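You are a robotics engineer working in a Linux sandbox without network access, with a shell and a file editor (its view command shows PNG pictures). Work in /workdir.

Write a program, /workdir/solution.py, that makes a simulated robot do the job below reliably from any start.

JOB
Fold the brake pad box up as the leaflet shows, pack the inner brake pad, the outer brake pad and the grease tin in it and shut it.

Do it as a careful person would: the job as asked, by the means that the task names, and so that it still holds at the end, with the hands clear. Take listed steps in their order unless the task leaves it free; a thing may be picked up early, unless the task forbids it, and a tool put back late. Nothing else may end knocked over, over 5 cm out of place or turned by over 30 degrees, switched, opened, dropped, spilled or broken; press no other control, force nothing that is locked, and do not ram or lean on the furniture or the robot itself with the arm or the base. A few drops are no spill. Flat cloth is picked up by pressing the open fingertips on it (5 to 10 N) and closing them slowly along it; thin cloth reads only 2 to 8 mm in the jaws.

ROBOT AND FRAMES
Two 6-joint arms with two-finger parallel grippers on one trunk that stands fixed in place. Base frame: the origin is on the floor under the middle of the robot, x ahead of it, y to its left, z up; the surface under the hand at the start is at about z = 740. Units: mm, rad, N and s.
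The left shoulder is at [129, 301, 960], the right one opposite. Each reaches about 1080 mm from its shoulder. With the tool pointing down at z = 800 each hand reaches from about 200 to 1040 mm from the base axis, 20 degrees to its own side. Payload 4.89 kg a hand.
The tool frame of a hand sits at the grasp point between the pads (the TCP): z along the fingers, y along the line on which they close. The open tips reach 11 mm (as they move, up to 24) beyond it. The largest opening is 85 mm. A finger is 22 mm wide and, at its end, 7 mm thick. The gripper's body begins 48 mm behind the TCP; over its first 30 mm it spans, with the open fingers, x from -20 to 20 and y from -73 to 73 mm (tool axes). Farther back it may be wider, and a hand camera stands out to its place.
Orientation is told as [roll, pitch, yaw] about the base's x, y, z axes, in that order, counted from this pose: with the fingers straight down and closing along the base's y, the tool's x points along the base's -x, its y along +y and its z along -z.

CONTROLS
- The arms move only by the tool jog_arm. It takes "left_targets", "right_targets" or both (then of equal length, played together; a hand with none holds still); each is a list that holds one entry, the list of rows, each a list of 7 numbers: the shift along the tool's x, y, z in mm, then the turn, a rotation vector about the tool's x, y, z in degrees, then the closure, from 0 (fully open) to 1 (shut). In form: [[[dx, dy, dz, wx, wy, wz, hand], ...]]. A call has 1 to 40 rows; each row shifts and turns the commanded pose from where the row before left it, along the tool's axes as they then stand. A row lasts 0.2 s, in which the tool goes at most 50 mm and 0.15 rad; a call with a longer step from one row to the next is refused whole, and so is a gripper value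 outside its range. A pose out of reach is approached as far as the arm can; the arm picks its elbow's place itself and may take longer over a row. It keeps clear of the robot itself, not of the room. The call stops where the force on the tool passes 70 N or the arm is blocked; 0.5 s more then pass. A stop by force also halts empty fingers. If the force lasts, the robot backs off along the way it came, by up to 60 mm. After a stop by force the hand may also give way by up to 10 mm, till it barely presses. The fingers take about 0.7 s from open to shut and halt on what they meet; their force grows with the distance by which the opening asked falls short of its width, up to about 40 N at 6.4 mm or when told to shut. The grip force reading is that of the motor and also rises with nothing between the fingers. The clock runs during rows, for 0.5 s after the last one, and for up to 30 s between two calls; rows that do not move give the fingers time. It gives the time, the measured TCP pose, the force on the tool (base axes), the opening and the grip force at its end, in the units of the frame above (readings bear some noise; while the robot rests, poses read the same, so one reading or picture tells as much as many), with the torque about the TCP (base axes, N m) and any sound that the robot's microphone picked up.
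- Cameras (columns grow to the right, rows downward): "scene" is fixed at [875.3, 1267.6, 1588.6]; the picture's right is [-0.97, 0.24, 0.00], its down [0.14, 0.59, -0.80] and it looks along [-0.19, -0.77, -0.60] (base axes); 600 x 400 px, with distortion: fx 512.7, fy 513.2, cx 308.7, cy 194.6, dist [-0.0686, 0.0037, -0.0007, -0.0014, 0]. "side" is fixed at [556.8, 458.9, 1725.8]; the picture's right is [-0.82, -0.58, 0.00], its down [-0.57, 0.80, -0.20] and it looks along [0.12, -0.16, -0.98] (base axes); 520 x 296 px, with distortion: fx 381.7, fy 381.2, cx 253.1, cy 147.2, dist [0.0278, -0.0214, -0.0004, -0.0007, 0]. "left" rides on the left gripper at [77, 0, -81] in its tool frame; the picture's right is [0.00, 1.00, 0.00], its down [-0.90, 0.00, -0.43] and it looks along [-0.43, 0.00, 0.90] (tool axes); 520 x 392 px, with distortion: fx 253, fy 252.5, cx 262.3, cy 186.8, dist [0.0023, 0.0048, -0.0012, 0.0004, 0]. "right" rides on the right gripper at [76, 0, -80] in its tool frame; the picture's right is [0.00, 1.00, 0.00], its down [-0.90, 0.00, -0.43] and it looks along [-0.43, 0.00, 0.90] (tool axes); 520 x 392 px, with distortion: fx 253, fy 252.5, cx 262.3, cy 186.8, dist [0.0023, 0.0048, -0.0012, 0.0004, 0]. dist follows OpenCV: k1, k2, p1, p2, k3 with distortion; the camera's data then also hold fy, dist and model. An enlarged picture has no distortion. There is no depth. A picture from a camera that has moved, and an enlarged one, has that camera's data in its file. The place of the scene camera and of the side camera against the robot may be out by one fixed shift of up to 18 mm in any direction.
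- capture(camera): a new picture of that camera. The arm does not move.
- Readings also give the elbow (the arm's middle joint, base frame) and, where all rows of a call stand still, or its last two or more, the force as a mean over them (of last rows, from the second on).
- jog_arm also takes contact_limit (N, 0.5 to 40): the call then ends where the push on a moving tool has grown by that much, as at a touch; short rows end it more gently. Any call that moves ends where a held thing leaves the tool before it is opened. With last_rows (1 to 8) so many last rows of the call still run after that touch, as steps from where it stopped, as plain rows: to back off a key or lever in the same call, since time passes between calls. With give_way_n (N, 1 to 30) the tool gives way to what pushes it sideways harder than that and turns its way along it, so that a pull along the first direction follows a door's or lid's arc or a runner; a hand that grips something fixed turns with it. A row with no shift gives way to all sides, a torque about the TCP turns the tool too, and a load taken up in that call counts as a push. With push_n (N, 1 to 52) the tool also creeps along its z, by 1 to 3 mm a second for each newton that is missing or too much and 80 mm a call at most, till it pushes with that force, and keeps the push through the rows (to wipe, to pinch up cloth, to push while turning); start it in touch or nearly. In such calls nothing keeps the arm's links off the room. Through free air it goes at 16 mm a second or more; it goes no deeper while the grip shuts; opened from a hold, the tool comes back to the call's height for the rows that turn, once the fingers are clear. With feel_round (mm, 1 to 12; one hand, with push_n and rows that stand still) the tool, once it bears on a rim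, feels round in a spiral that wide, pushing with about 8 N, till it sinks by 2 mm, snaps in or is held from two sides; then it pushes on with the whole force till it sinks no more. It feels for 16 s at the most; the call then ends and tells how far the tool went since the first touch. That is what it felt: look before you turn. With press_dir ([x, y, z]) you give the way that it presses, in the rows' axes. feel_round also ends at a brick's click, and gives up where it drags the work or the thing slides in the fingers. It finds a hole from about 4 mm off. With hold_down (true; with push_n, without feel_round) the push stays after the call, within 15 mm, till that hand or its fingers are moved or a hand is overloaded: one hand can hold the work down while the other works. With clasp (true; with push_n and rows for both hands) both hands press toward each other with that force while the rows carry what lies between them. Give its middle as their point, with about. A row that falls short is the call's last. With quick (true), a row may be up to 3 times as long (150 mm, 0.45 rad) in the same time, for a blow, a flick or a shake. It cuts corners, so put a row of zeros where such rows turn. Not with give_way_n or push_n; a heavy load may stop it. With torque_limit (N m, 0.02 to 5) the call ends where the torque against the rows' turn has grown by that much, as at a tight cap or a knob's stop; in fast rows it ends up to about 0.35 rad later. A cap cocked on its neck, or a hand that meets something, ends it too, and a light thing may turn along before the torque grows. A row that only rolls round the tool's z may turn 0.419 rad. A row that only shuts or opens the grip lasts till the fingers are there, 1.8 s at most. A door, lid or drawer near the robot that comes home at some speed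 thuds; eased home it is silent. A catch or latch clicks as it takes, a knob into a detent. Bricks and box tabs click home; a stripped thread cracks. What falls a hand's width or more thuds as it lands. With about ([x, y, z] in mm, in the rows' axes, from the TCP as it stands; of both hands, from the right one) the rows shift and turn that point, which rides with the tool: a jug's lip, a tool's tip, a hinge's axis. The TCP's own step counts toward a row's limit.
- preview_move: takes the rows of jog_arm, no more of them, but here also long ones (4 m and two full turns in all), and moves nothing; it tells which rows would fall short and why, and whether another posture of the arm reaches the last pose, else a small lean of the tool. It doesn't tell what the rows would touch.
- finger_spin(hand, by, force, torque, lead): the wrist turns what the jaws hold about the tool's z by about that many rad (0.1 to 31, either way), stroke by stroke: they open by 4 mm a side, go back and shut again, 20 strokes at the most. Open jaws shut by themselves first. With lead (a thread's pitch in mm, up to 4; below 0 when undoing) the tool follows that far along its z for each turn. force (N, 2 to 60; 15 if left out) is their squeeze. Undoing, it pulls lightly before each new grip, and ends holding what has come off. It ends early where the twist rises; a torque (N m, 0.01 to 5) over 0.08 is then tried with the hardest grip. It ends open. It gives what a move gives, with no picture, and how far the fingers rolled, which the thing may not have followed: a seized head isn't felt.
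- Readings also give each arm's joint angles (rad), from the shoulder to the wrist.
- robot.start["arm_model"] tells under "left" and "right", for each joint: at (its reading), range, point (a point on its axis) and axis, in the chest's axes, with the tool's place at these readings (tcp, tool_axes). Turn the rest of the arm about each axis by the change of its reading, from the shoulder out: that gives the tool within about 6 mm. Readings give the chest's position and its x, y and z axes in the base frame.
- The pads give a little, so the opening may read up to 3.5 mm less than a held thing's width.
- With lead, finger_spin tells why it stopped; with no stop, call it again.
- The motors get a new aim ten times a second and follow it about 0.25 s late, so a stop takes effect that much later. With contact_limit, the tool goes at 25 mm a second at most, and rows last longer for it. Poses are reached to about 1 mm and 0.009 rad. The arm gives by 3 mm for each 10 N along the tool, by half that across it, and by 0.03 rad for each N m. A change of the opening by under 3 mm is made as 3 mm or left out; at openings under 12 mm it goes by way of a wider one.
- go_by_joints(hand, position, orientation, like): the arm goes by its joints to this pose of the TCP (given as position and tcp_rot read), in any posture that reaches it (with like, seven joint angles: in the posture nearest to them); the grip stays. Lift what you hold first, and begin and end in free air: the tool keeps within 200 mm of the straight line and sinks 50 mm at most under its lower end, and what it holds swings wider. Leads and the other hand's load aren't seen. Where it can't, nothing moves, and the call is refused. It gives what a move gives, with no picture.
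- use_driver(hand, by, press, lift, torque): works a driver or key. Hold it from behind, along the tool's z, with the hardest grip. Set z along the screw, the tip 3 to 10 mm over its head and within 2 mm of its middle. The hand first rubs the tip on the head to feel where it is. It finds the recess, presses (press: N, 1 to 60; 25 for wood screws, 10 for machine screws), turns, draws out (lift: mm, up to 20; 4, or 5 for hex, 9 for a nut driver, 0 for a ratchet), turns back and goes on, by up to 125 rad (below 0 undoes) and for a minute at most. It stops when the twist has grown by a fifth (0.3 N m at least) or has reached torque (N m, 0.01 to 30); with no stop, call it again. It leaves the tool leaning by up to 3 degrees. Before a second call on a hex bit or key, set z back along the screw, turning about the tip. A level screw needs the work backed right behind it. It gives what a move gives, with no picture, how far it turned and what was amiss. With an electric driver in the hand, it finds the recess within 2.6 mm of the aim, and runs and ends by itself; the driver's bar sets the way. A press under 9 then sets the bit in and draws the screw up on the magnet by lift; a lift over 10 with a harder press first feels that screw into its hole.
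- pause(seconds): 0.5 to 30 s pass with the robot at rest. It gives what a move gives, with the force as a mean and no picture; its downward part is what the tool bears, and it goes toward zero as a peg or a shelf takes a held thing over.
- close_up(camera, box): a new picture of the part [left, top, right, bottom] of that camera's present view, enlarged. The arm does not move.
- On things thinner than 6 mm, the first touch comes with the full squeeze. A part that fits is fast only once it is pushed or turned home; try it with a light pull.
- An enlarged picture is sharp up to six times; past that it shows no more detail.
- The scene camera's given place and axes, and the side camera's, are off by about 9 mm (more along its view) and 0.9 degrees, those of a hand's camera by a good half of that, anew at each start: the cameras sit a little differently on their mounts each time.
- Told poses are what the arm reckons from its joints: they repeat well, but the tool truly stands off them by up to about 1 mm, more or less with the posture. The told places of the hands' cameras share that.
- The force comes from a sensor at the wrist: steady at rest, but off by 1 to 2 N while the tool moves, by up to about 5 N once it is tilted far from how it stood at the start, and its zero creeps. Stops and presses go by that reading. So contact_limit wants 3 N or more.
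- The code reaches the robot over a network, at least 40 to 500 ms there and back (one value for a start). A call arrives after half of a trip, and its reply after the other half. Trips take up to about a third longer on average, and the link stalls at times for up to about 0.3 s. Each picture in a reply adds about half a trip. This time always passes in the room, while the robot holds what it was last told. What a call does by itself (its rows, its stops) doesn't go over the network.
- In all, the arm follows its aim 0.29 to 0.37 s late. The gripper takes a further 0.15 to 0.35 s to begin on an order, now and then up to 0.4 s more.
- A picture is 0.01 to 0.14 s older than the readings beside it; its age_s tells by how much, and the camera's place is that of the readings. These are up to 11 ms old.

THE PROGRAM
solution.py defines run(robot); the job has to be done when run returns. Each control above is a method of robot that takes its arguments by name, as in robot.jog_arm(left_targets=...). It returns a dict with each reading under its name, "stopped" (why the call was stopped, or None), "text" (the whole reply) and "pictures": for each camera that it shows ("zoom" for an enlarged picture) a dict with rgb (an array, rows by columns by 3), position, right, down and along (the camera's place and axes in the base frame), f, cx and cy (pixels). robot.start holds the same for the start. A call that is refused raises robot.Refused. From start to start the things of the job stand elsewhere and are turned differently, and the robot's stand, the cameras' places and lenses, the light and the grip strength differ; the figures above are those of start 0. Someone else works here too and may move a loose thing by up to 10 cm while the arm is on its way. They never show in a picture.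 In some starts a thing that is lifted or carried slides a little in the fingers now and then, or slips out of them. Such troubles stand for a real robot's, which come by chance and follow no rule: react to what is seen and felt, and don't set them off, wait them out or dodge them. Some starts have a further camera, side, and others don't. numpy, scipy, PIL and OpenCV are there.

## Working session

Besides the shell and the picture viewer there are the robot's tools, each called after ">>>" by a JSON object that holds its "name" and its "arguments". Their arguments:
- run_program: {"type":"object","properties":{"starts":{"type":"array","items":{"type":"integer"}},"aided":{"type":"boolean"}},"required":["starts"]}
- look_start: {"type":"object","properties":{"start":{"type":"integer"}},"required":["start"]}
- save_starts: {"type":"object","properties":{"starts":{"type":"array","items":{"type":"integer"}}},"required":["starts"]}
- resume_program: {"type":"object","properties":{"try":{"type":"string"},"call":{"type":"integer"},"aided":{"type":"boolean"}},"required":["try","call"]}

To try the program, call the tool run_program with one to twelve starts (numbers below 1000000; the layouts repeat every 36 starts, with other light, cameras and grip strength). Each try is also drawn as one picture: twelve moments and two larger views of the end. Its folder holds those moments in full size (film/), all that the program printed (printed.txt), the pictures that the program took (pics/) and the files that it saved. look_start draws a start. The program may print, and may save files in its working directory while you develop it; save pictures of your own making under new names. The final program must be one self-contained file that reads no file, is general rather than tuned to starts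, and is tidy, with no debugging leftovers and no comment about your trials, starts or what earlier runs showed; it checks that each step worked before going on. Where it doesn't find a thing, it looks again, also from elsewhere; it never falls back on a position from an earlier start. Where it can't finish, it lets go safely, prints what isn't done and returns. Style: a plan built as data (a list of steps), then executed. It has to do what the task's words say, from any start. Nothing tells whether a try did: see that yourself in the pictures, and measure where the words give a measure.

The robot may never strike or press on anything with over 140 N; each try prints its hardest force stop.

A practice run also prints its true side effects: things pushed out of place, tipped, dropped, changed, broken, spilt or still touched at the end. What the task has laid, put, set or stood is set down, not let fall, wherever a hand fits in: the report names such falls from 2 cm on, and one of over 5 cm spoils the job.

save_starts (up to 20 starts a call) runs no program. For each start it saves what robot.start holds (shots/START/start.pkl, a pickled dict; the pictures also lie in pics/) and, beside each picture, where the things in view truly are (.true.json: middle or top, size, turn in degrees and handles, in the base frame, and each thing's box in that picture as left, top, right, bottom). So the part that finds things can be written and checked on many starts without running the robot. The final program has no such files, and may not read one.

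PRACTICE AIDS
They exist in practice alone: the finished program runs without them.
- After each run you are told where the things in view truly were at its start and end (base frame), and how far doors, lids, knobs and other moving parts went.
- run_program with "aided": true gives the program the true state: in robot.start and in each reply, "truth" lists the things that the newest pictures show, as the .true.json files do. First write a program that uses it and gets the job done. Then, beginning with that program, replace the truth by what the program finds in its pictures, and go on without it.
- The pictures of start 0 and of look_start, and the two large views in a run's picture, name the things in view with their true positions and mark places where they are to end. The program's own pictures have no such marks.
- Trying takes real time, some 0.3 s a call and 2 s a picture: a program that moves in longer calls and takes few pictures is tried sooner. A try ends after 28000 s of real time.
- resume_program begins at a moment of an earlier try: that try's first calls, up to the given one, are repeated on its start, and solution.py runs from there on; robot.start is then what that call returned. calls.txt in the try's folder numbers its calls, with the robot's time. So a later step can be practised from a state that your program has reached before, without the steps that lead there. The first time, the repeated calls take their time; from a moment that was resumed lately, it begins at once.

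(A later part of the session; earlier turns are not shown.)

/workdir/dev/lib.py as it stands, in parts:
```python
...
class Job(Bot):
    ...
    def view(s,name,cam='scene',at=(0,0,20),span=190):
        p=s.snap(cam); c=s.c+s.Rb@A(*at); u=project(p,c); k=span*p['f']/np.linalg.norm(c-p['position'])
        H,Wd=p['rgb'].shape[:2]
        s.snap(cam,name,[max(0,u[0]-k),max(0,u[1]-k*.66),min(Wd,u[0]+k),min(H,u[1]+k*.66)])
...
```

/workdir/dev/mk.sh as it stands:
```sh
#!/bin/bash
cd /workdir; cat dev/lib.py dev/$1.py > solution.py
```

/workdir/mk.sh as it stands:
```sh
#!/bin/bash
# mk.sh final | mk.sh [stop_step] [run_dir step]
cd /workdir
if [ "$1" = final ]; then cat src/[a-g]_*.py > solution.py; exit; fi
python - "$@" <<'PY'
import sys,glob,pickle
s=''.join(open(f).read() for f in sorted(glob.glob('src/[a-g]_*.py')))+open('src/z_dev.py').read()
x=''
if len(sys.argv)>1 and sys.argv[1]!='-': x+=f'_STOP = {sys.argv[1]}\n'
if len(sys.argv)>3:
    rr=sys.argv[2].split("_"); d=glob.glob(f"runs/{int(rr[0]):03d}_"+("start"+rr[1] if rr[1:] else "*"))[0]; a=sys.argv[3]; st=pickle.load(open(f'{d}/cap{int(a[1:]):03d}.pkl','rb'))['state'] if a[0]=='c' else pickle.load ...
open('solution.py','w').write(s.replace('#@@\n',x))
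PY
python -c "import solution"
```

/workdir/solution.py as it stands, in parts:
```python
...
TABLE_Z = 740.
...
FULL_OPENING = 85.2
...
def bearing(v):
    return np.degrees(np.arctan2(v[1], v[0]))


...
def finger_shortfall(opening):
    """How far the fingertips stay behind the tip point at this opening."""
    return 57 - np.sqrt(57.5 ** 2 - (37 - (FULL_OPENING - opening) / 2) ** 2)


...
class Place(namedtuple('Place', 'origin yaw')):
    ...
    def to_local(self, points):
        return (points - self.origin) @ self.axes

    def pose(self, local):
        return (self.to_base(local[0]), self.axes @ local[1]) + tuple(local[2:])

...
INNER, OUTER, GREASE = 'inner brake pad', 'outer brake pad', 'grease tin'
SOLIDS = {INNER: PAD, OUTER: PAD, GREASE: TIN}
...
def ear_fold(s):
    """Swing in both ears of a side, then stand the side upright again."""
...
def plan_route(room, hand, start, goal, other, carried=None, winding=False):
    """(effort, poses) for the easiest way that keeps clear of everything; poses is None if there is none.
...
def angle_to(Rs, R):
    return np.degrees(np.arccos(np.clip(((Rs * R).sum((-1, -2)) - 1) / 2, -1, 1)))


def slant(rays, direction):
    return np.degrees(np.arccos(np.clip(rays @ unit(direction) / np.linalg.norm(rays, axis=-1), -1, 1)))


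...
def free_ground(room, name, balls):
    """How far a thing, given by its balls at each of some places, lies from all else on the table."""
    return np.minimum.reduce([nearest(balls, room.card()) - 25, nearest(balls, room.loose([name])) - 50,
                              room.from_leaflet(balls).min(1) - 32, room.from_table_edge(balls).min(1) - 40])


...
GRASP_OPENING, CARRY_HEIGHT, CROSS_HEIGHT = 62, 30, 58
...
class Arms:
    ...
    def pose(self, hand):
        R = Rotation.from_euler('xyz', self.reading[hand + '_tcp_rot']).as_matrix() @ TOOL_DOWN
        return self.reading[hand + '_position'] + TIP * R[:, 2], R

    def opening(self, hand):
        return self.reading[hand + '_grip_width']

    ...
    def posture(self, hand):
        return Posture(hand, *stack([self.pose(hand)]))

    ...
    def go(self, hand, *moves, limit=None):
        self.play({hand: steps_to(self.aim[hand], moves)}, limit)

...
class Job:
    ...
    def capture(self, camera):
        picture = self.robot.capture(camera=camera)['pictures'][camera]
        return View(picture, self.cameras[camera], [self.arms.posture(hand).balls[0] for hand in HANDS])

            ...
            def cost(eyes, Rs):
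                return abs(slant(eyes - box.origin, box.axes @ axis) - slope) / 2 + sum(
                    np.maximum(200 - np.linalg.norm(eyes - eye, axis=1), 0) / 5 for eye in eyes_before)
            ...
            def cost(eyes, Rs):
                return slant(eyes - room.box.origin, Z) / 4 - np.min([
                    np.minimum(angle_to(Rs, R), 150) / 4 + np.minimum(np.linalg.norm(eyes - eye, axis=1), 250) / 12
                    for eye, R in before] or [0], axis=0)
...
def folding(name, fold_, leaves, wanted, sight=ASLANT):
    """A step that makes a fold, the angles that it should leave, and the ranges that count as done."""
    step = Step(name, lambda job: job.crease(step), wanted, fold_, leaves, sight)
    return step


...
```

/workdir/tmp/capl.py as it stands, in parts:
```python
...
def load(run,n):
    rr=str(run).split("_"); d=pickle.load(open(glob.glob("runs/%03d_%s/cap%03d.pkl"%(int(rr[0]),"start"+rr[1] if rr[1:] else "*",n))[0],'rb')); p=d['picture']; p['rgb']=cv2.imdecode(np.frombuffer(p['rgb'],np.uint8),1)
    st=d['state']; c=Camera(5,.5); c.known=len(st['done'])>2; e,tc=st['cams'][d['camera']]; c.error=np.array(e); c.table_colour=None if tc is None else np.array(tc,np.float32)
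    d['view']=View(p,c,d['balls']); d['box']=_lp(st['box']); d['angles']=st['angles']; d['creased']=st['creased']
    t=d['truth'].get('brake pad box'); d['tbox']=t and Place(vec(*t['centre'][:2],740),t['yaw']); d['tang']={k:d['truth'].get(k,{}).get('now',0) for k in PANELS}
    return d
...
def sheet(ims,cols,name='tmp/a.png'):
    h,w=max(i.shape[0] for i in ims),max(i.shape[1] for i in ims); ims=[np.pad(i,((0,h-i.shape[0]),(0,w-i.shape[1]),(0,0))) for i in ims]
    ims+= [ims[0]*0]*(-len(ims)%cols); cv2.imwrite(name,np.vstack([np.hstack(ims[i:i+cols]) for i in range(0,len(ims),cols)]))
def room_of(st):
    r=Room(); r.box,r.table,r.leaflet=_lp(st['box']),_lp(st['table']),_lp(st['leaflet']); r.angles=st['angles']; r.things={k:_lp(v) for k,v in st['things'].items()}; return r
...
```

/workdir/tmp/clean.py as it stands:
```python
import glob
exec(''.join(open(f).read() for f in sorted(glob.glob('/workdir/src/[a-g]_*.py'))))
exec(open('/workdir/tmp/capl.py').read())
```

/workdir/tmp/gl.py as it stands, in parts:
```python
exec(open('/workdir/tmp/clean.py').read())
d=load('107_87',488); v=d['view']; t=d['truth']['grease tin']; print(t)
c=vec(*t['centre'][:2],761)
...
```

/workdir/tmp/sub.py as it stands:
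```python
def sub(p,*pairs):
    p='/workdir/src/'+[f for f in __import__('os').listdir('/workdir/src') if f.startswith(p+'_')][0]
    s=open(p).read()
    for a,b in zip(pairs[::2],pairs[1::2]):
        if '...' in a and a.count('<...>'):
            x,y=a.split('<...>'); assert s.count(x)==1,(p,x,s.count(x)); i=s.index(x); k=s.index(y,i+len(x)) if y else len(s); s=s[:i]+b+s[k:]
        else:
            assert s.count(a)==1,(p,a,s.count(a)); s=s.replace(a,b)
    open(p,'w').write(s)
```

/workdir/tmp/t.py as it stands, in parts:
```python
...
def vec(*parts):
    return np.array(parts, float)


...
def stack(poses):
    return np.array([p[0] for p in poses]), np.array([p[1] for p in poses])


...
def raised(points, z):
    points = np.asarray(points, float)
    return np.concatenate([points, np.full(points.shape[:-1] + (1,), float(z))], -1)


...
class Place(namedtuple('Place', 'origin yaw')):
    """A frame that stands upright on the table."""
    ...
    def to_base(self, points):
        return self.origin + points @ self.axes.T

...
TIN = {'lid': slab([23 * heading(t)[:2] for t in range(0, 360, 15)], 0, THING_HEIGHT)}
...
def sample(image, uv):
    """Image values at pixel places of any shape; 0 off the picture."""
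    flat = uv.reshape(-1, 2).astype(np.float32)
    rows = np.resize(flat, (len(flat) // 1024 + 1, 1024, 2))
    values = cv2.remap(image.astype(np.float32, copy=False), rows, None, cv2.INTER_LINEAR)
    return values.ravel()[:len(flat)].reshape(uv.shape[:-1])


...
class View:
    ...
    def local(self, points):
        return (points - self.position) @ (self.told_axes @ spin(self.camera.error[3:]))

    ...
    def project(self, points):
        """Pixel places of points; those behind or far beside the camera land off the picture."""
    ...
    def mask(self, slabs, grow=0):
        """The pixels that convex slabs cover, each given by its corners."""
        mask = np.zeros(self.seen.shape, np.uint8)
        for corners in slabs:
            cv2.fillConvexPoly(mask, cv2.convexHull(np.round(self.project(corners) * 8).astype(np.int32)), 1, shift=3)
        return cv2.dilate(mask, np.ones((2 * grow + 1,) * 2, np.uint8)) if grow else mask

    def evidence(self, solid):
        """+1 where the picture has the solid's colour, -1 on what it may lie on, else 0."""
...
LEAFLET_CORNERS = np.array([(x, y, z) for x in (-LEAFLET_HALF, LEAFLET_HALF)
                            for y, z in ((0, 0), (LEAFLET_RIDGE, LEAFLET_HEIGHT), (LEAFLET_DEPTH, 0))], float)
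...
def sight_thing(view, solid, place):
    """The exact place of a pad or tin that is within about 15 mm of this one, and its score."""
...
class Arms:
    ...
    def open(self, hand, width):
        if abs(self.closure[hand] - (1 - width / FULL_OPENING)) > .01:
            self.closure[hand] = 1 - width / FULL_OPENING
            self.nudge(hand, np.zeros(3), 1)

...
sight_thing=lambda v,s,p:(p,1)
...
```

```bash
cd /workdir; cat > tmp/gl2.py <<'E'
exec(open('/workdir/tmp/clean.py').read())
import os
res=[]; tins=[]
for d0 in sorted(glob.glob('runs/10[357]_start*')):
    run=d0[5:].replace('_start','_')
    for f in sorted(glob.glob(d0+'/cap*.pkl'))[::3]:
        n=int(f[-7:-4])
        try: d=load(run,n)
        except Exception as e: continue
        v=d['view']; r=room_of(d['state'])
        if r.table is None or r.leaflet is None: continue
        new=(v.light>.6)&(v.warmth>.15)&(v.seen>0)&(v.evidence(TIN)<=0)
        g=raised(np.stack(np.meshgrid(np.arange(-455,455,4.),np.arange(-342,342,4.)),-1),10)
        P=r.table.to_base(g); loc=v.local(P); uv=v.project(P)
        m=new*(1-v.mask([r.leaflet.to_base(LEAFLET_CORNERS)],2))
        s=(sample(m.astype('f4'),uv)>.5)&(loc[...,2]>50)
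        t=d['truth'].get('grease tin')
        if t:
            near=np.linalg.norm(P[...,:2]-t['centre'][:2],axis=-1)<40
            tins.append(((s&near).sum()*16,run,n)); s&=~near
        st=cv2.connectedComponentsWithStats(s.astype('u1'))[2][1:]
        res.append((int(st[:,4].max()*16) if len(st) else 0,run,n,d['camera']))
res.sort(reverse=True); print(len(res),res[:20]); tins.sort(reverse=True); print(tins[:10])
E
time python tmp/gl2.py
```

```text
567 [(6752, '105_52', 44, 'left'), (2016, '103_65', 385, 'right'), (1776, '103_65', 406, 'right'), (1184, '107_92', 23, 'left'), (976, '103_65', 105, 'right'), (800, '105_52', 110, 'side'), (608, '103_176', 501, 'right'), (368, '107_92', 460, 'left'), (352, '103_69', 441, 'left'), (304, '105_69', 424, 'left'), (256, '105_80', 49, 'left'), (224, '105_80', 583, 'right'), (208, '103_65', 52, 'right'), (192, '103_176', 521, 'right'), (176, '103_70', 472, 'right'), (160, '107_92', 546, 'left'), (144, '107_88', 553, 'right'), (144, '107_87', 559, 'right'), (144, '105_83', 513, 'left'), (128, '107_89', 511, 'right')]
[(np.int64(800), '107_92', 546), (np.int64(688), '107_89', 511), (np.int64(464), '105_80', 583), (np.int64(384), '103_70', 472), (np.int64(320), '105_83', 513), (np.int64(288), '107_87', 559), (np.int64(288), '103_65', 449), (np.int64(176), '107_92', 60), (np.int64(80), '103_67', 505), (np.int64(64), '105_80', 49)]
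real	0m27.571s
user	0m13.841s
sys	0m0.514s
```

```bash
cd /workdir; cat > tmp/gl3.py <<'E'
exec(open('/workdir/tmp/clean.py').read())
ims=[]
for run,n in (('105_52',44),('103_65',385),('107_92',23),('105_52',110),('107_92',546),('103_176',501)):
    d=load(run,n); v=d['view']; im=v.picture['rgb'][...,::-1].copy()
    new=(v.light>.6)&(v.warmth>.15)&(v.seen>0)&(v.evidence(TIN)<=0)
    im[new]=(im[new]*.5+np.array((0,0,127))).astype('u1'); ims.append(im)
sheet(ims,3)
E
python tmp/gl3.py
```

```text
(no output)
```

View /workdir/tmp/a.png

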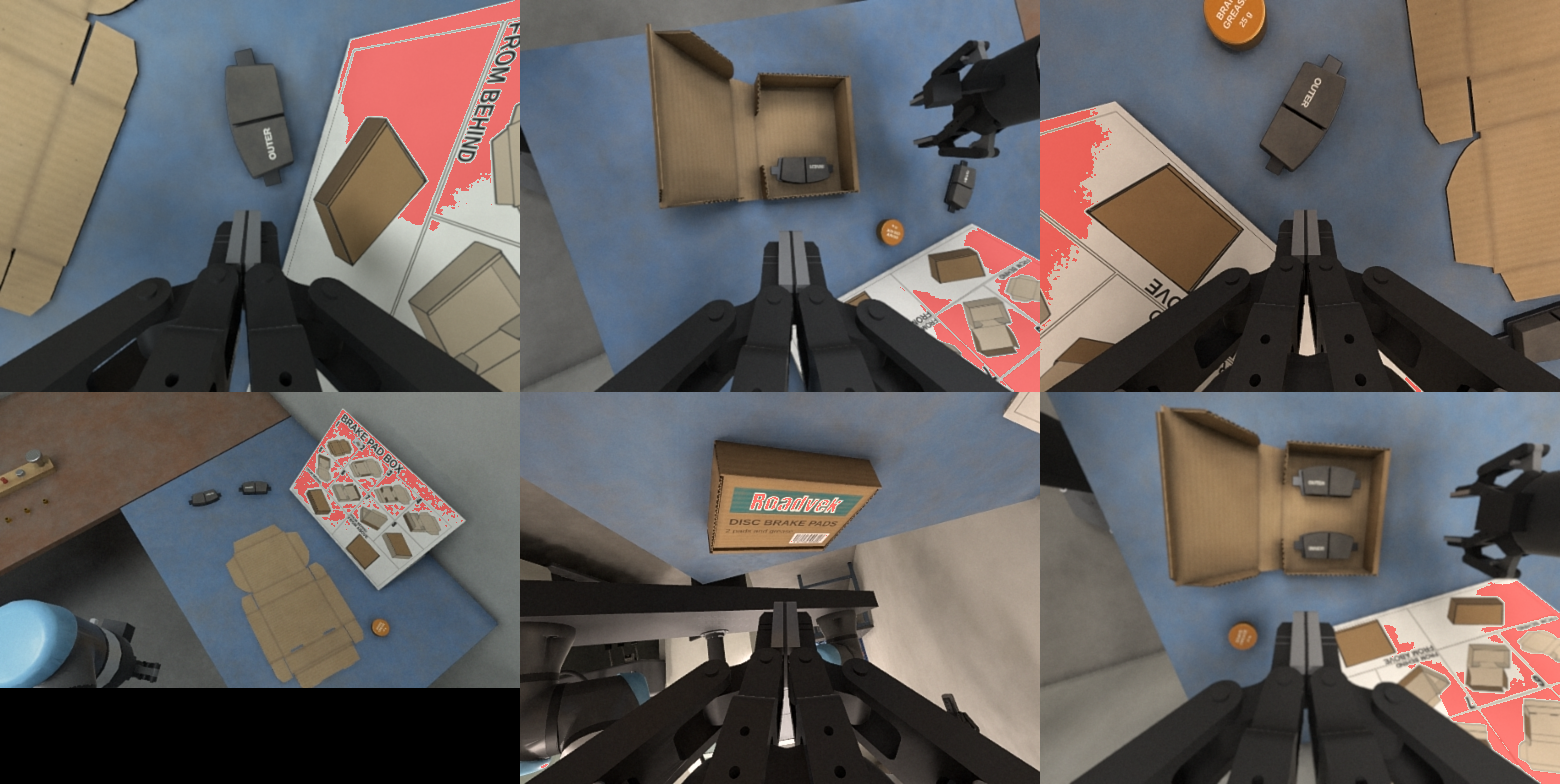

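```bash
cd /workdir; sed -i 's/v.light>.6/v.light>.72/' tmp/gl2.py; python tmp/gl2.py
```

```text
567 [(112, '107_92', 460, 'left'), (32, '105_80', 521, 'left'), (16, '105_80', 49, 'left'), (0, '107_94', 466, 'right'), (0, '107_94', 444, 'left'), (0, '107_94', 424, 'left'), (0, '107_94', 403, 'left'), (0, '107_94', 383, 'left'), (0, '107_94', 348, 'left'), (0, '107_94', 299, 'left'), (0, '107_94', 262, 'left'), (0, '107_94', 186, 'left'), (0, '107_94', 155, 'left'), (0, '107_94', 110, 'left'), (0, '107_94', 70, 'side'), (0, '107_94', 65, 'right'), (0, '107_94', 58, 'left'), (0, '107_94', 23, 'right'), (0, '107_94', 18, 'right'), (0, '107_94', 11, 'left')]
[(np.int64(160), '107_92', 60), (np.int64(0), '107_94', 466), (np.int64(0), '107_94', 444), (np.int64(0), '107_94', 424), (np.int64(0), '107_94', 403), (np.int64(0), '107_94', 383), (np.int64(0), '107_94', 348), (np.int64(0), '107_94', 299), (np.int64(0), '107_94', 262), (np.int64(0), '107_94', 186)]
```

```bash
cd /workdir; cp -r src tmp/src_c15; cd tmp; python - <<'E'
from sub import sub
sub('c', """            like = (self.warmth > .9) | (self.warmth > .4) & (self.light > .25) & (self.green < .035)
""", """            glint = (self.warmth > .4) & (self.light > .25) & (self.green < .035) | (self.light > .72)
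            like = (self.warmth > .9) | glint
""", """    keep = (covered[:, (steps >= 2) & (steps <= 4)].max(1) < .5) & (sample(view.seen, lines[:, abs(steps) <= 3]).min(1) > .99)
""", """    keep = covered[:, (steps >= 2) & (steps <= 4)].max(1) < .5
    keep &= sample(view.seen, lines[:, abs(steps) <= 3]).min(1) > .99
""")
E
cd ..; awk 'length>120 {print FILENAME":"FNR": "length}' src/[a-g]_*.py; cat > tmp/gl4.py <<'E'
exec(open('/workdir/tmp/clean.py').read())
d=load('107_87',488); v=d['view']
print(sight_thing(v,TIN,Place(vec(561.2,215.3,743),0)))
E
python tmp/gl4.py; python -m pyflakes --version 2>&1 | head -1
```

```text
src/c_see.py:89: 122
src/d_folds.py:103: 122
src/e_plan.py:116: 123
src/e_plan.py:424: 123
src/g_job.py:27: 122
src/g_job.py:131: 125
src/g_job.py:258: 124
src/g_job.py:364: 124
src/g_job.py:504: 125
src/g_job.py:605: 126
(Place(origin=array([561.2, 212.3, 743. ]), yaw=0.0), 0.7042151689529419)
python3.13: No module named pyflakes
```

```bash
cd /workdir/tmp; python - <<'E'
from sub import sub
sub('c', """        return [cv2.convexHull(place.to_local(points)[:, :2].clip(-500, 500).astype(np.float32))[:, 0] for points in feet]
""", """        return [cv2.convexHull(place.to_local(points)[:, :2].clip(-500, 500).astype(np.float32))[:, 0]
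                for points in feet]
""")
sub('d', """                                   (-61, 40, 24), (-56, 36, 16), (-51, 30, 8), (-46, 22, 0), (-43, 14, 0), (-43, 4.5, 0))]
""", """                                   (-61, 40, 24), (-56, 36, 16), (-51, 30, 8), (-46, 22, 0), (-43, 14, 0),
                                   (-43, 4.5, 0))]
""")
sub('e', """        bends += [(chance.normal(size=3) * (130, 130, min(height / 3, 40)), chance.random(4)) for _ in range(40 * winding)]
""", """        bends += [(chance.normal(size=3) * (130, 130, min(height / 3, 40)), chance.random(4))
                  for _ in range(40 * winding)]
""", """    least = min(free_ground(room, name, balls[None])[0] - 3, 4)
""", """    least, shares = min(free_ground(room, name, balls[None])[0] - 3, 4), np.linspace(0, 1, 16)[:, None, None]
""", """balls + np.linspace(0, 1, 16)[:, None, None] * shift)""", """balls + shares * shift)""")
sub('g', """            return plan_route(self.room, hand, start, goal, arms.posture(other).balls[0], self.held.get(hand), winding)[1]
""", """            balls = arms.posture(other).balls[0]
            return plan_route(self.room, hand, start, goal, balls, self.held.get(hand), winding)[1]
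""", """                return angle_to(Rs, self.arms.pose(hand)[1]) / 20 + (cost(eyes, Rs) if cost else slant(eyes - middle, Z) / 2)
""", """                turn = angle_to(Rs, self.arms.pose(hand)[1])
                return turn / 20 + (cost(eyes, Rs) if cost else slant(eyes - middle, Z) / 2)
""", """        if not self.named and other == min(INNER, OUTER, key=lambda pad: np.linalg.norm(things[pad].origin - place.origin)):
""", """        closest = min(things.keys() - {GREASE}, key=lambda pad: np.linalg.norm(things[pad].origin - place.origin))
        if not self.named and other == closest:
""", """            return [(box.to_base(tip) + shift + give @ box.axes @ push, box.axes @ R, step) for tip, R, step, push in moves]
""", """            return [(box.to_base(tip) + shift + give @ box.axes @ push, box.axes @ R, step)
                    for tip, R, step, push in moves]
""", """        arms.go(hand, *[(over * (1, 1, 0) + (TABLE_Z + CROSS_HEIGHT) * Z, R, step) for over, step in ((tip, 12), (low, 25))])
""", """        arms.go(hand, *[(over * (1, 1, 0) + (TABLE_Z + CROSS_HEIGHT) * Z, R, step)
                        for over, step in ((tip, 12), (low, 25))])
""", """    return folding(f'fold in the {side}ears', ear_fold(s), {side + 'side': 92, side + 'front ear': 87, side + 'back ear': 87},
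""", """    return folding(f'fold in the {side}ears', ear_fold(s),
                   {side + 'side': 92, side + 'front ear': 87, side + 'back ear': 87},
""")
E
cd ..; awk 'length>120 {print FILENAME":"FNR": "length}' src/[a-g]_*.py; ./mk.sh final; python - <<'E'
import ast,collections,re
s=open('/workdir/solution.py').read(); t=ast.parse(s)
words=collections.Counter(re.findall(r'[A-Za-z_]\w*',s))
names=set()
for n in ast.walk(t):
    if isinstance(n,(ast.FunctionDef,ast.ClassDef)): names.add(n.name)
    if isinstance(n,ast.Name) and isinstance(n.ctx,ast.Store): names.add(n.id)
    if isinstance(n,ast.Attribute) and isinstance(n.ctx,ast.Store): names.add(n.attr)
    if isinstance(n,ast.arg): names.add(n.arg)
print([n for n in names if words[n]<2])
# unused locals / params
for f in ast.walk(t):
    if isinstance(f,ast.FunctionDef):
        st={n.id for n in ast.walk(f) if isinstance(n,ast.Name) and isinstance(n.ctx,ast.Store)}|{a.arg for a in f.args.args}
        ld={n.id for n in ast.walk(f) if isinstance(n,ast.Name) and isinstance(n.ctx,ast.Load)}
        u=st-ld-{'_','self'}
        if u: print(f.name,f.lineno,u)
print(len(s.splitlines()))
E
grep -nE 'open\(|truth|print\(|TODO|debug|start [0-9]' solution.py
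```

```text
['finger_shortfall', 'run']
best 1088 {'tried'}
pack 1896 {'place'}
cost 1567 {'Rs'}
2077
1378:    def open(self, hand, width):
1482:        self.arms.open(hand, width)
1872:        arms.open(hand, 0)
1874:            arms.open(hand, GRASP_OPENING)
1892:        arms.open(hand, arms.opening(hand) + 7)
2063:        print(f'{step.name}: {reason}')
2071:            print('Not done:', '; '.join(left.name for left in PLAN if left.name not in job.done))
2075:        print('The box is folded, packed and shut.')
```

```bash
cd /workdir/tmp; python - <<'E'
from sub import sub
sub('a', '''def finger_shortfall(opening):
    """How far the fingertips stay behind the tip point at this opening."""
    return 57 - np.sqrt(57.5 ** 2 - (37 - (FULL_OPENING - opening) / 2) ** 2)


''', '')
sub('g', """        place, score = sight_thing(self.capture(watcher), SOLIDS[name], Place(low, bearing(R[:, 0])))
        if score < .4:
""", """        if sight_thing(self.capture(watcher), SOLIDS[name], Place(low, bearing(R[:, 0])))[1] < .4:
""")
E
cd ..; ./mk.sh final; python -c "import solution"; md5sum solution.py
```

```text
8e17d77c781ebda36dc196f84cca67ee  solution.py
```

>>> {"name": "run_program", "arguments": {"starts": [200,201,202,203,204,205,206,207,208,209,210,211]}}

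```text
start 200: the program ran to its end; ended at 1316 s after 510 calls; force stops 0; side effects: none; picture: runs/108_start200/film.png
truly, at the start (base frame, mm): brake pad box middle [605.0, 320.0, 741.0], turned -78.0 degrees; inner brake pad middle [931.0, 350.0, 749.0], turned -68.0 degrees; brake pad box inside top [607.0, 321.0, 743.0], turned -78.0 degrees; outer brake pad middle [726.0, 108.0, 749.0], turned -31.0 degrees; grease tin middle [649.0, 58.0, 749.0], turned 142.0 degrees; brake pad box left side middle [582.0, 431.0, 741.0], turned to 0.0 degrees (shut 90.0, open 0.0); brake pad box left back ear middle [675.0, 451.0, 741.0], turned to 0.0 degrees (shut 90.0, open 0.0); brake pad box left front ear middle [486.0, 410.0, 741.0], turned to -0.0 degrees (shut 90.0, open 0.0); brake pad box back wall middle [699.0, 341.0, 741.0], turned to -0.0 degrees (shut 90.0, open 0.0); brake pad box front wall middle [512.0, 300.0, 741.0], turned to -0.0 degrees (shut 90.0, open 0.0); brake pad box left lid wing middle [769.0, 461.0, 741.0], turned to 0.0 degrees (shut 90.0, open 0.0); brake pad box wall top middle [488.0, 295.0, 741.0], turned to -0.0 degrees (shut 90.0, open 0.0); brake pad box inner wall middle [464.0, 290.0, 741.0], turned to 0.0 degrees (shut 90.0, open 0.0); brake pad box lid middle [788.0, 360.0, 741.0], turned to 0.0 degrees (shut 90.0, open 0.0); brake pad box right side middle [629.0, 210.0, 741.0], turned to 0.0 degrees (shut 90.0, open 0.0); brake pad box right back ear middle [722.0, 230.0, 741.0], turned to 0.0 degrees (shut 90.0, open 0.0)
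truly, at the end (base frame, mm): brake pad box middle [482.0, 123.0, 741.0], turned -74.0 degrees; inner brake pad middle [470.0, 170.0, 752.0], turned 17.0 degrees; brake pad box inside top [484.0, 123.0, 743.0], turned -74.0 degrees; outer brake pad middle [496.0, 75.0, 752.0], turned 16.0 degrees; grease tin middle [483.0, 123.0, 752.0], turned 128.0 degrees; brake pad box left side middle [457.0, 211.0, 763.0], turned to 90.6 degrees (shut 90.0, open 0.0); brake pad box left lid wing middle [463.0, 206.0, 767.0], turned to 95.7 degrees (shut 90.0, open 0.0); brake pad box left front ear middle [396.0, 166.0, 763.0], turned to 89.6 degrees (shut 90.0, open 0.0); brake pad box left back ear middle [532.0, 206.0, 763.0], turned to 89.4 degrees (shut 90.0, open 0.0)
truly, parts that move: brake pad box left side turns from 90 (shut) to 0 (open) degrees: 0 at the start, 0 to 161 on the way, 90.6 at the end; brake pad box left back ear turns from 90 (shut) to 0 (open) degrees: 0 at the start, -78.9 to 156 on the way, 89.4 at the end; brake pad box left front ear turns from 90 (shut) to 0 (open) degrees: -0 at the start, -78.9 to 154.4 on the way, 89.6 at the end; brake pad box back wall turns from 90 (shut) to 0 (open) degrees: -0 at the start, -0.3 to 90.6 on the way, 87.2 at the end; brake pad box front wall turns from 90 (shut) to 0 (open) degrees: -0 at the start, -0.1 to 90.6 on the way, 89.3 at the end; brake pad box left lid wing turns from 90 (shut) to 0 (open) degrees: 0 at the start, 0 to 172 on the way, 95.7 at the end; brake pad box wall top turns from 90 (shut) to 0 (open) degrees: -0 at the start, -0 to 98.9 on the way, 88.2 at the end; brake pad box inner wall turns from 90 (shut) to 0 (open) degrees: 0 at the start, 0 to 99.8 on the way, 90.8 at the end
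The box is folded, packed and shut.

start 201: the program ran to its end; ended at 1320 s after 544 calls; force stops 0; side effects: none; picture: runs/108_start201/film.png
truly, at the start (base frame, mm): brake pad box middle [781.0, 398.0, 741.0], turned -20.0 degrees; inner brake pad middle [1004.0, 342.0, 749.0], turned -13.0 degrees; brake pad box inside top [782.0, 399.0, 743.0], turned -20.0 degrees; outer brake pad middle [782.0, 158.0, 749.0], turned 161.0 degrees; grease tin middle [591.0, -3.0, 749.0], turned 23.0 degrees; box leaflet middle [891.0, 6.0, 873.0], turned -135.0 degrees; brake pad box left front ear middle [641.0, 346.0, 741.0], turned to -0.0 degrees (shut 90.0, open 0.0); brake pad box inner wall middle [730.0, 262.0, 741.0], turned to 0.0 degrees (shut 90.0, open 0.0); brake pad box left side middle [675.0, 437.0, 741.0], turned to 0.0 degrees (shut 90.0, open 0.0); brake pad box wall top middle [739.0, 285.0, 741.0], turned to -0.0 degrees (shut 90.0, open 0.0); brake pad box front wall middle [748.0, 308.0, 741.0], turned to -0.0 degrees (shut 90.0, open 0.0); brake pad box left back ear middle [709.0, 526.0, 741.0], turned to 0.0 degrees (shut 90.0, open 0.0)
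truly, at the end (base frame, mm): brake pad box middle [593.0, 149.0, 741.0], turned -25.0 degrees; inner brake pad middle [551.0, 174.0, 752.0], turned 66.0 degrees; brake pad box inside top [593.0, 151.0, 743.0], turned -25.0 degrees; outer brake pad middle [640.0, 132.0, 752.0], turned -114.0 degrees; grease tin middle [599.0, 149.0, 755.0], turned 30.0 degrees; brake pad box left back ear middle [562.0, 242.0, 763.0], turned to 89.4 degrees (shut 90.0, open 0.0); brake pad box left lid wing middle [517.0, 190.0, 766.0], turned to 94.9 degrees (shut 90.0, open 0.0); brake pad box left side middle [510.0, 188.0, 763.0], turned to 90.6 degrees (shut 90.0, open 0.0)
truly, parts that move: brake pad box left front ear turns from 90 (shut) to 0 (open) degrees: -0 at the start, -78.7 to 155.5 on the way, 89.6 at the end; brake pad box inner wall turns from 90 (shut) to 0 (open) degrees: 0 at the start, 0 to 98.6 on the way, 90.1 at the end; brake pad box left side turns from 90 (shut) to 0 (open) degrees: 0 at the start, 0 to 160.7 on the way, 90.6 at the end; brake pad box wall top turns from 90 (shut) to 0 (open) degrees: -0 at the start, -0 to 98.7 on the way, 89 at the end; brake pad box front wall turns from 90 (shut) to 0 (open) degrees: -0 at the start, -0.1 to 90.7 on the way, 89.3 at the end; brake pad box left back ear turns from 90 (shut) to 0 (open) degrees: 0 at the start, -78.6 to 156.9 on the way, 89.4 at the end; brake pad box right side turns from 90 (shut) to 0 (open) degrees: 0 at the start, 0 to 161.3 on the way, 90.5 at the end; brake pad box right front ear turns from 90 (shut) to 0 (open) degrees: -0 at the start, -78.9 to 158.2 on the way, 89.6 at the end
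The box is folded, packed and shut.

start 202: the program ran to its end; ended at 1234 s after 469 calls; force stops 0; side effects: none; picture: runs/108_start202/film.png
truly, at the start (base frame, mm): brake pad box middle [742.0, -148.0, 741.0], turned 107.0 degrees; inner brake pad middle [949.0, -303.0, 749.0], turned 90.0 degrees; brake pad box inside top [740.0, -148.0, 743.0], turned 107.0 degrees; outer brake pad middle [660.0, -350.0, 749.0], turned -53.0 degrees; grease tin middle [517.0, -377.0, 749.0], turned 151.0 degrees; box leaflet middle [766.0, -532.0, 873.0], turned 180.0 degrees; brake pad box right back ear middle [618.0, -67.0, 741.0], turned to 0.0 degrees (shut 90.0, open 0.0); brake pad box left lid wing middle [590.0, -301.0, 741.0], turned to 0.0 degrees (shut 90.0, open 0.0); brake pad box right lid wing middle [531.0, -103.0, 741.0], turned to 0.0 degrees (shut 90.0, open 0.0); brake pad box right side middle [709.0, -39.0, 741.0], turned to 0.0 degrees (shut 90.0, open 0.0); brake pad box left back ear middle [683.0, -283.0, 741.0], turned to 0.0 degrees (shut 90.0, open 0.0); brake pad box lid flap middle [481.0, -225.0, 741.0], turned to 0.0 degrees (shut 90.0, open 0.0); brake pad box right front ear middle [803.0, -11.0, 741.0], turned to -0.0 degrees (shut 90.0, open 0.0); brake pad box back wall middle [650.0, -175.0, 741.0], turned to -0.0 degrees (shut 90.0, open 0.0); brake pad box lid middle [563.0, -201.0, 741.0], turned to 0.0 degrees (shut 90.0, open 0.0); brake pad box left side middle [774.0, -256.0, 741.0], turned to 0.0 degrees (shut 90.0, open 0.0)
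truly, at the end (base frame, mm): brake pad box middle [628.0, -104.0, 741.0], turned 109.0 degrees; inner brake pad middle [640.0, -148.0, 752.0], turned 19.0 degrees; brake pad box inside top [626.0, -104.0, 743.0], turned 109.0 degrees; outer brake pad middle [608.0, -59.0, 752.0], turned 20.0 degrees; grease tin middle [624.0, -105.0, 752.0], turned 140.0 degrees; brake pad box left back ear middle [583.0, -190.0, 762.0], turned to 89.4 degrees (shut 90.0, open 0.0)
truly, parts that move: brake pad box right back ear turns from 90 (shut) to 0 (open) degrees: 0 at the start, -78.9 to 157.2 on the way, 89.4 at the end; brake pad box left lid wing turns from 90 (shut) to 0 (open) degrees: 0 at the start, 0 to 172 on the way, 95.8 at the end; brake pad box right lid wing turns from 90 (shut) to 0 (open) degrees: 0 at the start, 0 to 172 on the way, 94.5 at the end; brake pad box right side turns from 90 (shut) to 0 (open) degrees: 0 at the start, 0 to 161.1 on the way, 91.2 at the end; brake pad box left back ear turns from 90 (shut) to 0 (open) degrees: 0 at the start, -78.9 to 156.3 on the way, 89.4 at the end; brake pad box lid flap turns from 90 (shut) to 0 (open) degrees: 0 at the start, 0 to 95.8 on the way, 86.4 at the end; brake pad box right front ear turns from 90 (shut) to 0 (open) degrees: -0 at the start, -78.9 to 157.9 on the way, 89.6 at the end; brake pad box back wall turns from 90 (shut) to 0 (open) degrees: -0 at the start, -0.3 to 90.6 on the way, 87.1 at the end
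The box is folded, packed and shut.

start 203: the program ran to its end; ended at 1215 s after 494 calls; force stops 0; side effects: none; picture: runs/108_start203/film.png
truly, at the start (base frame, mm): brake pad box middle [624.0, -117.0, 741.0], turned 91.0 degrees; inner brake pad middle [1053.0, -308.0, 749.0], turned -116.0 degrees; brake pad box inside top [622.0, -117.0, 743.0], turned 91.0 degrees; outer brake pad middle [889.0, -267.0, 749.0], turned -6.0 degrees; grease tin middle [752.0, -313.0, 749.0], turned -32.0 degrees; box leaflet middle [718.0, -519.0, 873.0], turned -178.0 degrees; brake pad box right back ear middle [527.0, -6.0, 741.0], turned to 0.0 degrees (shut 90.0, open 0.0); brake pad box right side middle [622.0, -4.0, 741.0], turned to 0.0 degrees (shut 90.0, open 0.0); brake pad box right lid wing middle [433.0, -17.0, 741.0], turned to 0.0 degrees (shut 90.0, open 0.0); brake pad box right front ear middle [720.0, -3.0, 741.0], turned to -0.0 degrees (shut 90.0, open 0.0); brake pad box left back ear middle [531.0, -231.0, 741.0], turned to 0.0 degrees (shut 90.0, open 0.0); brake pad box back wall middle [528.0, -119.0, 741.0], turned to -0.0 degrees (shut 90.0, open 0.0); brake pad box left side middle [626.0, -230.0, 741.0], turned to 0.0 degrees (shut 90.0, open 0.0); brake pad box lid middle [438.0, -120.0, 741.0], turned to 0.0 degrees (shut 90.0, open 0.0); brake pad box left lid wing middle [437.0, -223.0, 741.0], turned to 0.0 degrees (shut 90.0, open 0.0); brake pad box left front ear middle [724.0, -228.0, 741.0], turned to -0.0 degrees (shut 90.0, open 0.0)
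truly, at the end (base frame, mm): brake pad box middle [600.0, -121.0, 741.0], turned 104.0 degrees; inner brake pad middle [609.0, -170.0, 752.0], turned -166.0 degrees; brake pad box inside top [598.0, -121.0, 743.0], turned 104.0 degrees; outer brake pad middle [582.0, -77.0, 752.0], turned 16.0 degrees; grease tin middle [597.0, -123.0, 752.0], turned -17.0 degrees; brake pad box left back ear middle [547.0, -203.0, 763.0], turned to 89.4 degrees (shut 90.0, open 0.0); brake pad box back wall middle [527.0, -140.0, 763.0], turned to 87.2 degrees (shut 90.0, open 0.0); brake pad box left lid wing middle [616.0, -205.0, 767.0], turned to 93.9 degrees (shut 90.0, open 0.0); brake pad box left side middle [622.0, -209.0, 763.0], turned to 90.3 degrees (shut 90.0, open 0.0)
truly, parts that move: brake pad box right back ear turns from 90 (shut) to 0 (open) degrees: 0 at the start, -78.9 to 155.7 on the way, 89.4 at the end; brake pad box right side turns from 90 (shut) to 0 (open) degrees: 0 at the start, 0 to 161.1 on the way, 90.6 at the end; brake pad box right lid wing turns from 90 (shut) to 0 (open) degrees: 0 at the start, 0 to 172 on the way, 94.9 at the end; brake pad box right front ear turns from 90 (shut) to 0 (open) degrees: -0 at the start, -78.9 to 155.2 on the way, 89.6 at the end; brake pad box left back ear turns from 90 (shut) to 0 (open) degrees: 0 at the start, -78.9 to 157 on the way, 89.4 at the end; brake pad box back wall turns from 90 (shut) to 0 (open) degrees: -0 at the start, -0.3 to 90.6 on the way, 87.2 at the end; brake pad box left side turns from 90 (shut) to 0 (open) degrees: 0 at the start, -0.1 to 161 on the way, 90.3 at the end; brake pad box lid turns from 90 (shut) to 0 (open) degrees: 0 at the start, -0.2 to 94.2 on the way, 94.2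 at the end
The box is folded, packed and shut.

start 204: the program ran to its end; ended at 1477 s after 542 calls; force stops 0; side effects: none; picture: runs/108_start204/film.png
truly, at the start (base frame, mm): brake pad box middle [704.0, 319.0, 741.0], turned 108.0 degrees; inner brake pad middle [1034.0, 340.0, 749.0], turned -71.0 degrees; brake pad box inside top [703.0, 318.0, 743.0], turned 108.0 degrees; outer brake pad middle [815.0, 114.0, 749.0], turned 75.0 degrees; grease tin middle [659.0, -2.0, 749.0], turned 148.0 degrees; brake pad box right back ear middle [579.0, 397.0, 741.0], turned to 0.0 degrees (shut 90.0, open 0.0); brake pad box right side middle [670.0, 427.0, 741.0], turned to 0.0 degrees (shut 90.0, open 0.0); brake pad box right lid wing middle [493.0, 360.0, 741.0], turned to 0.0 degrees (shut 90.0, open 0.0); brake pad box right front ear middle [763.0, 456.0, 741.0], turned to -0.0 degrees (shut 90.0, open 0.0); brake pad box back wall middle [613.0, 290.0, 741.0], turned to -0.0 degrees (shut 90.0, open 0.0); brake pad box lid middle [527.0, 262.0, 741.0], turned to 0.0 degrees (shut 90.0, open 0.0); brake pad box left lid wing middle [556.0, 163.0, 741.0], turned to 0.0 degrees (shut 90.0, open 0.0); brake pad box left back ear middle [648.0, 182.0, 741.0], turned to 0.0 degrees (shut 90.0, open 0.0); brake pad box front wall middle [796.0, 348.0, 741.0], turned to -0.0 degrees (shut 90.0, open 0.0); brake pad box lid flap middle [445.0, 236.0, 741.0], turned to 0.0 degrees (shut 90.0, open 0.0); brake pad box wall top middle [819.0, 356.0, 741.0], turned to -0.0 degrees (shut 90.0, open 0.0)
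truly, at the end (base frame, mm): brake pad box middle [644.0, 151.0, 741.0], turned 115.0 degrees; inner brake pad middle [661.0, 105.0, 752.0], turned -156.0 degrees; brake pad box inside top [642.0, 150.0, 743.0], turned 115.0 degrees; outer brake pad middle [618.0, 193.0, 752.0], turned 25.0 degrees; grease tin middle [642.0, 150.0, 752.0], turned 137.0 degrees
truly, parts that move: brake pad box right back ear turns from 90 (shut) to 0 (open) degrees: 0 at the start, -78.9 to 156.9 on the way, 89.4 at the end; brake pad box right side turns from 90 (shut) to 0 (open) degrees: 0 at the start, 0 to 160.8 on the way, 90.8 at the end; brake pad box right lid wing turns from 90 (shut) to 0 (open) degrees: 0 at the start, 0 to 172 on the way, 94.2 at the end; brake pad box right front ear turns from 90 (shut) to 0 (open) degrees: -0 at the start, -78.9 to 155.8 on the way, 89.6 at the end; brake pad box back wall turns from 90 (shut) to 0 (open) degrees: -0 at the start, -0.3 to 90.6 on the way, 87.1 at the end; brake pad box lid turns from 90 (shut) to 0 (open) degrees: 0 at the start, -0.2 to 93.7 on the way, 93.7 at the end; brake pad box left lid wing turns from 90 (shut) to 0 (open) degrees: 0 at the start, 0 to 172 on the way, 92 at the end; brake pad box left back ear turns from 90 (shut) to 0 (open) degrees: 0 at the start, -78.9 to 157 on the way, 89.4 at the end
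pack the grease tin: stopped in row 4 (left hand): the held thing left the tool; the commanded pose is now the measured one
The box is folded, packed and shut.

start 205: the program ran to its end; ended at 1399 s after 532 calls; force stops 0; side effects: none; picture: runs/108_start205/film.png
truly, at the start (base frame, mm): brake pad box middle [754.0, 424.0, 741.0], turned -28.0 degrees; inner brake pad middle [984.0, 352.0, 749.0], turned -4.0 degrees; brake pad box inside top [755.0, 426.0, 743.0], turned -28.0 degrees; outer brake pad middle [600.0, 75.0, 749.0], turned 126.0 degrees; grease tin middle [654.0, 136.0, 749.0], turned 137.0 degrees; brake pad box left side middle [654.0, 477.0, 741.0], turned to 0.0 degrees (shut 90.0, open 0.0); brake pad box left back ear middle [699.0, 561.0, 741.0], turned to 0.0 degrees (shut 90.0, open 0.0); brake pad box left front ear middle [609.0, 391.0, 741.0], turned to -0.0 degrees (shut 90.0, open 0.0); brake pad box left lid wing middle [751.0, 640.0, 741.0], turned to 0.0 degrees (shut 90.0, open 0.0); brake pad box back wall middle [799.0, 509.0, 741.0], turned to -0.0 degrees (shut 90.0, open 0.0); brake pad box inner wall middle [686.0, 296.0, 741.0], turned to 0.0 degrees (shut 90.0, open 0.0); brake pad box wall top middle [698.0, 318.0, 741.0], turned to -0.0 degrees (shut 90.0, open 0.0); brake pad box front wall middle [709.0, 340.0, 741.0], turned to -0.0 degrees (shut 90.0, open 0.0); brake pad box lid middle [841.0, 589.0, 741.0], turned to -0.0 degrees (shut 90.0, open 0.0)
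truly, at the end (base frame, mm): brake pad box middle [600.0, 154.0, 741.0], turned -30.0 degrees; inner brake pad middle [559.0, 183.0, 752.0], turned 60.0 degrees; brake pad box inside top [601.0, 155.0, 743.0], turned -30.0 degrees; outer brake pad middle [644.0, 134.0, 752.0], turned 60.0 degrees; grease tin middle [602.0, 156.0, 752.0], turned 138.0 degrees; brake pad box left back ear middle [577.0, 249.0, 762.0], turned to 89.4 degrees (shut 90.0, open 0.0); brake pad box left lid wing middle [528.0, 201.0, 766.0], turned to 93.9 degrees (shut 90.0, open 0.0); brake pad box left side middle [521.0, 199.0, 763.0], turned to 91.2 degrees (shut 90.0, open 0.0)
truly, parts that move: brake pad box left side turns from 90 (shut) to 0 (open) degrees: 0 at the start, 0 to 161.2 on the way, 91.2 at the end; brake pad box left back ear turns from 90 (shut) to 0 (open) degrees: 0 at the start, -78.9 to 157.9 on the way, 89.4 at the end; brake pad box left front ear turns from 90 (shut) to 0 (open) degrees: -0 at the start, -78.9 to 157.1 on the way, 89.6 at the end; brake pad box left lid wing turns from 90 (shut) to 0 (open) degrees: 0 at the start, 0 to 172 on the way, 93.9 at the end; brake pad box back wall turns from 90 (shut) to 0 (open) degrees: -0 at the start, -0.3 to 90.6 on the way, 87.2 at the end; brake pad box inner wall turns from 90 (shut) to 0 (open) degrees: 0 at the start, 0 to 99.8 on the way, 90.3 at the end; brake pad box wall top turns from 90 (shut) to 0 (open) degrees: -0 at the start, -0 to 98.9 on the way, 88.7 at the end; brake pad box front wall turns from 90 (shut) to 0 (open) degrees: -0 at the start, -0.1 to 90.7 on the way, 89.3 at the end
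The box is folded, packed and shut.

start 206: the program ran to its end; ended at 432 s after 191 calls; force stops 0; side effects: none; picture: runs/108_start206/film.png
truly, at the start (base frame, mm): brake pad box middle [746.0, 282.0, 741.0], turned 99.0 degrees; inner brake pad middle [1027.0, 551.0, 749.0], turned 131.0 degrees; brake pad box inside top [744.0, 281.0, 743.0], turned 99.0 degrees; outer brake pad middle [829.0, 107.0, 749.0], turned 28.0 degrees; grease tin middle [680.0, 33.0, 749.0], turned 133.0 degrees; brake pad box right lid wing middle [543.0, 353.0, 741.0], turned to 0.0 degrees (shut 90.0, open 0.0); brake pad box right back ear middle [634.0, 378.0, 741.0], turned to 0.0 degrees (shut 90.0, open 0.0); brake pad box left lid wing middle [576.0, 149.0, 741.0], turned to 0.0 degrees (shut 90.0, open 0.0); brake pad box right side middle [728.0, 393.0, 741.0], turned to 0.0 degrees (shut 90.0, open 0.0); brake pad box lid middle [562.0, 252.0, 741.0], turned to 0.0 degrees (shut 90.0, open 0.0); brake pad box left back ear middle [670.0, 155.0, 741.0], turned to 0.0 degrees (shut 90.0, open 0.0); brake pad box lid flap middle [477.0, 238.0, 741.0], turned to 0.0 degrees (shut 90.0, open 0.0); brake pad box back wall middle [652.0, 266.0, 741.0], turned to -0.0 degrees (shut 90.0, open 0.0); brake pad box left side middle [764.0, 170.0, 741.0], turned to 0.0 degrees (shut 90.0, open 0.0); brake pad box right front ear middle [824.0, 409.0, 741.0], turned to -0.0 degrees (shut 90.0, open 0.0)
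truly, at the end (base frame, mm): brake pad box middle [746.0, 282.0, 741.0], turned 99.0 degrees; inner brake pad middle [1027.0, 551.0, 749.0], turned 131.0 degrees; brake pad box inside top [744.0, 281.0, 743.0], turned 99.0 degrees; outer brake pad middle [829.0, 107.0, 749.0], turned 28.0 degrees; grease tin middle [680.0, 33.0, 749.0], turned 133.0 degrees; brake pad box right lid wing middle [543.0, 353.0, 741.0], turned to 0.0 degrees (shut 90.0, open 0.0); brake pad box lid flap middle [477.0, 238.0, 741.0], turned to 0.0 degrees (shut 90.0, open 0.0); brake pad box right back ear middle [634.0, 378.0, 741.0], turned to 0.0 degrees (shut 90.0, open 0.0)
truly, parts that move: brake pad box right lid wing turns from 90 (shut) to 0 (open) degrees: 0 at the start, 0 to 0 on the way, 0 at the end; brake pad box right back ear turns from 90 (shut) to 0 (open) degrees: 0 at the start, 0 to 0 on the way, 0 at the end; brake pad box left lid wing turns from 90 (shut) to 0 (open) degrees: 0 at the start, 0 to 0 on the way, 0 at the end; brake pad box right side turns from 90 (shut) to 0 (open) degrees: 0 at the start, 0 to 0 on the way, 0 at the end; brake pad box lid turns from 90 (shut) to 0 (open) degrees: 0 at the start, 0 to 0 on the way, 0 at the end; brake pad box left back ear turns from 90 (shut) to 0 (open) degrees: 0 at the start, 0 to 0 on the way, 0 at the end; brake pad box lid flap turns from 90 (shut) to 0 (open) degrees: 0 at the start, 0 to 0 on the way, 0 at the end; brake pad box back wall turns from 90 (shut) to 0 (open) degrees: -0 at the start, -0 to -0 on the way, -0 at the end
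learn how the hands' cameras sit: the box isn't seen where it should be
learn how the hands' cameras sit: the box isn't seen where it should be
learn how the hands' cameras sit: the box isn't seen where it should be
learn how the hands' cameras sit: the box isn't seen where it should be
learn how the hands' cameras sit: the box isn't seen where it should be
learn how the hands' cameras sit: the box isn't seen where it should be
learn how the hands' cameras sit: the box isn't seen where it should be
learn how the hands' cameras sit: the box isn't seen where it should be
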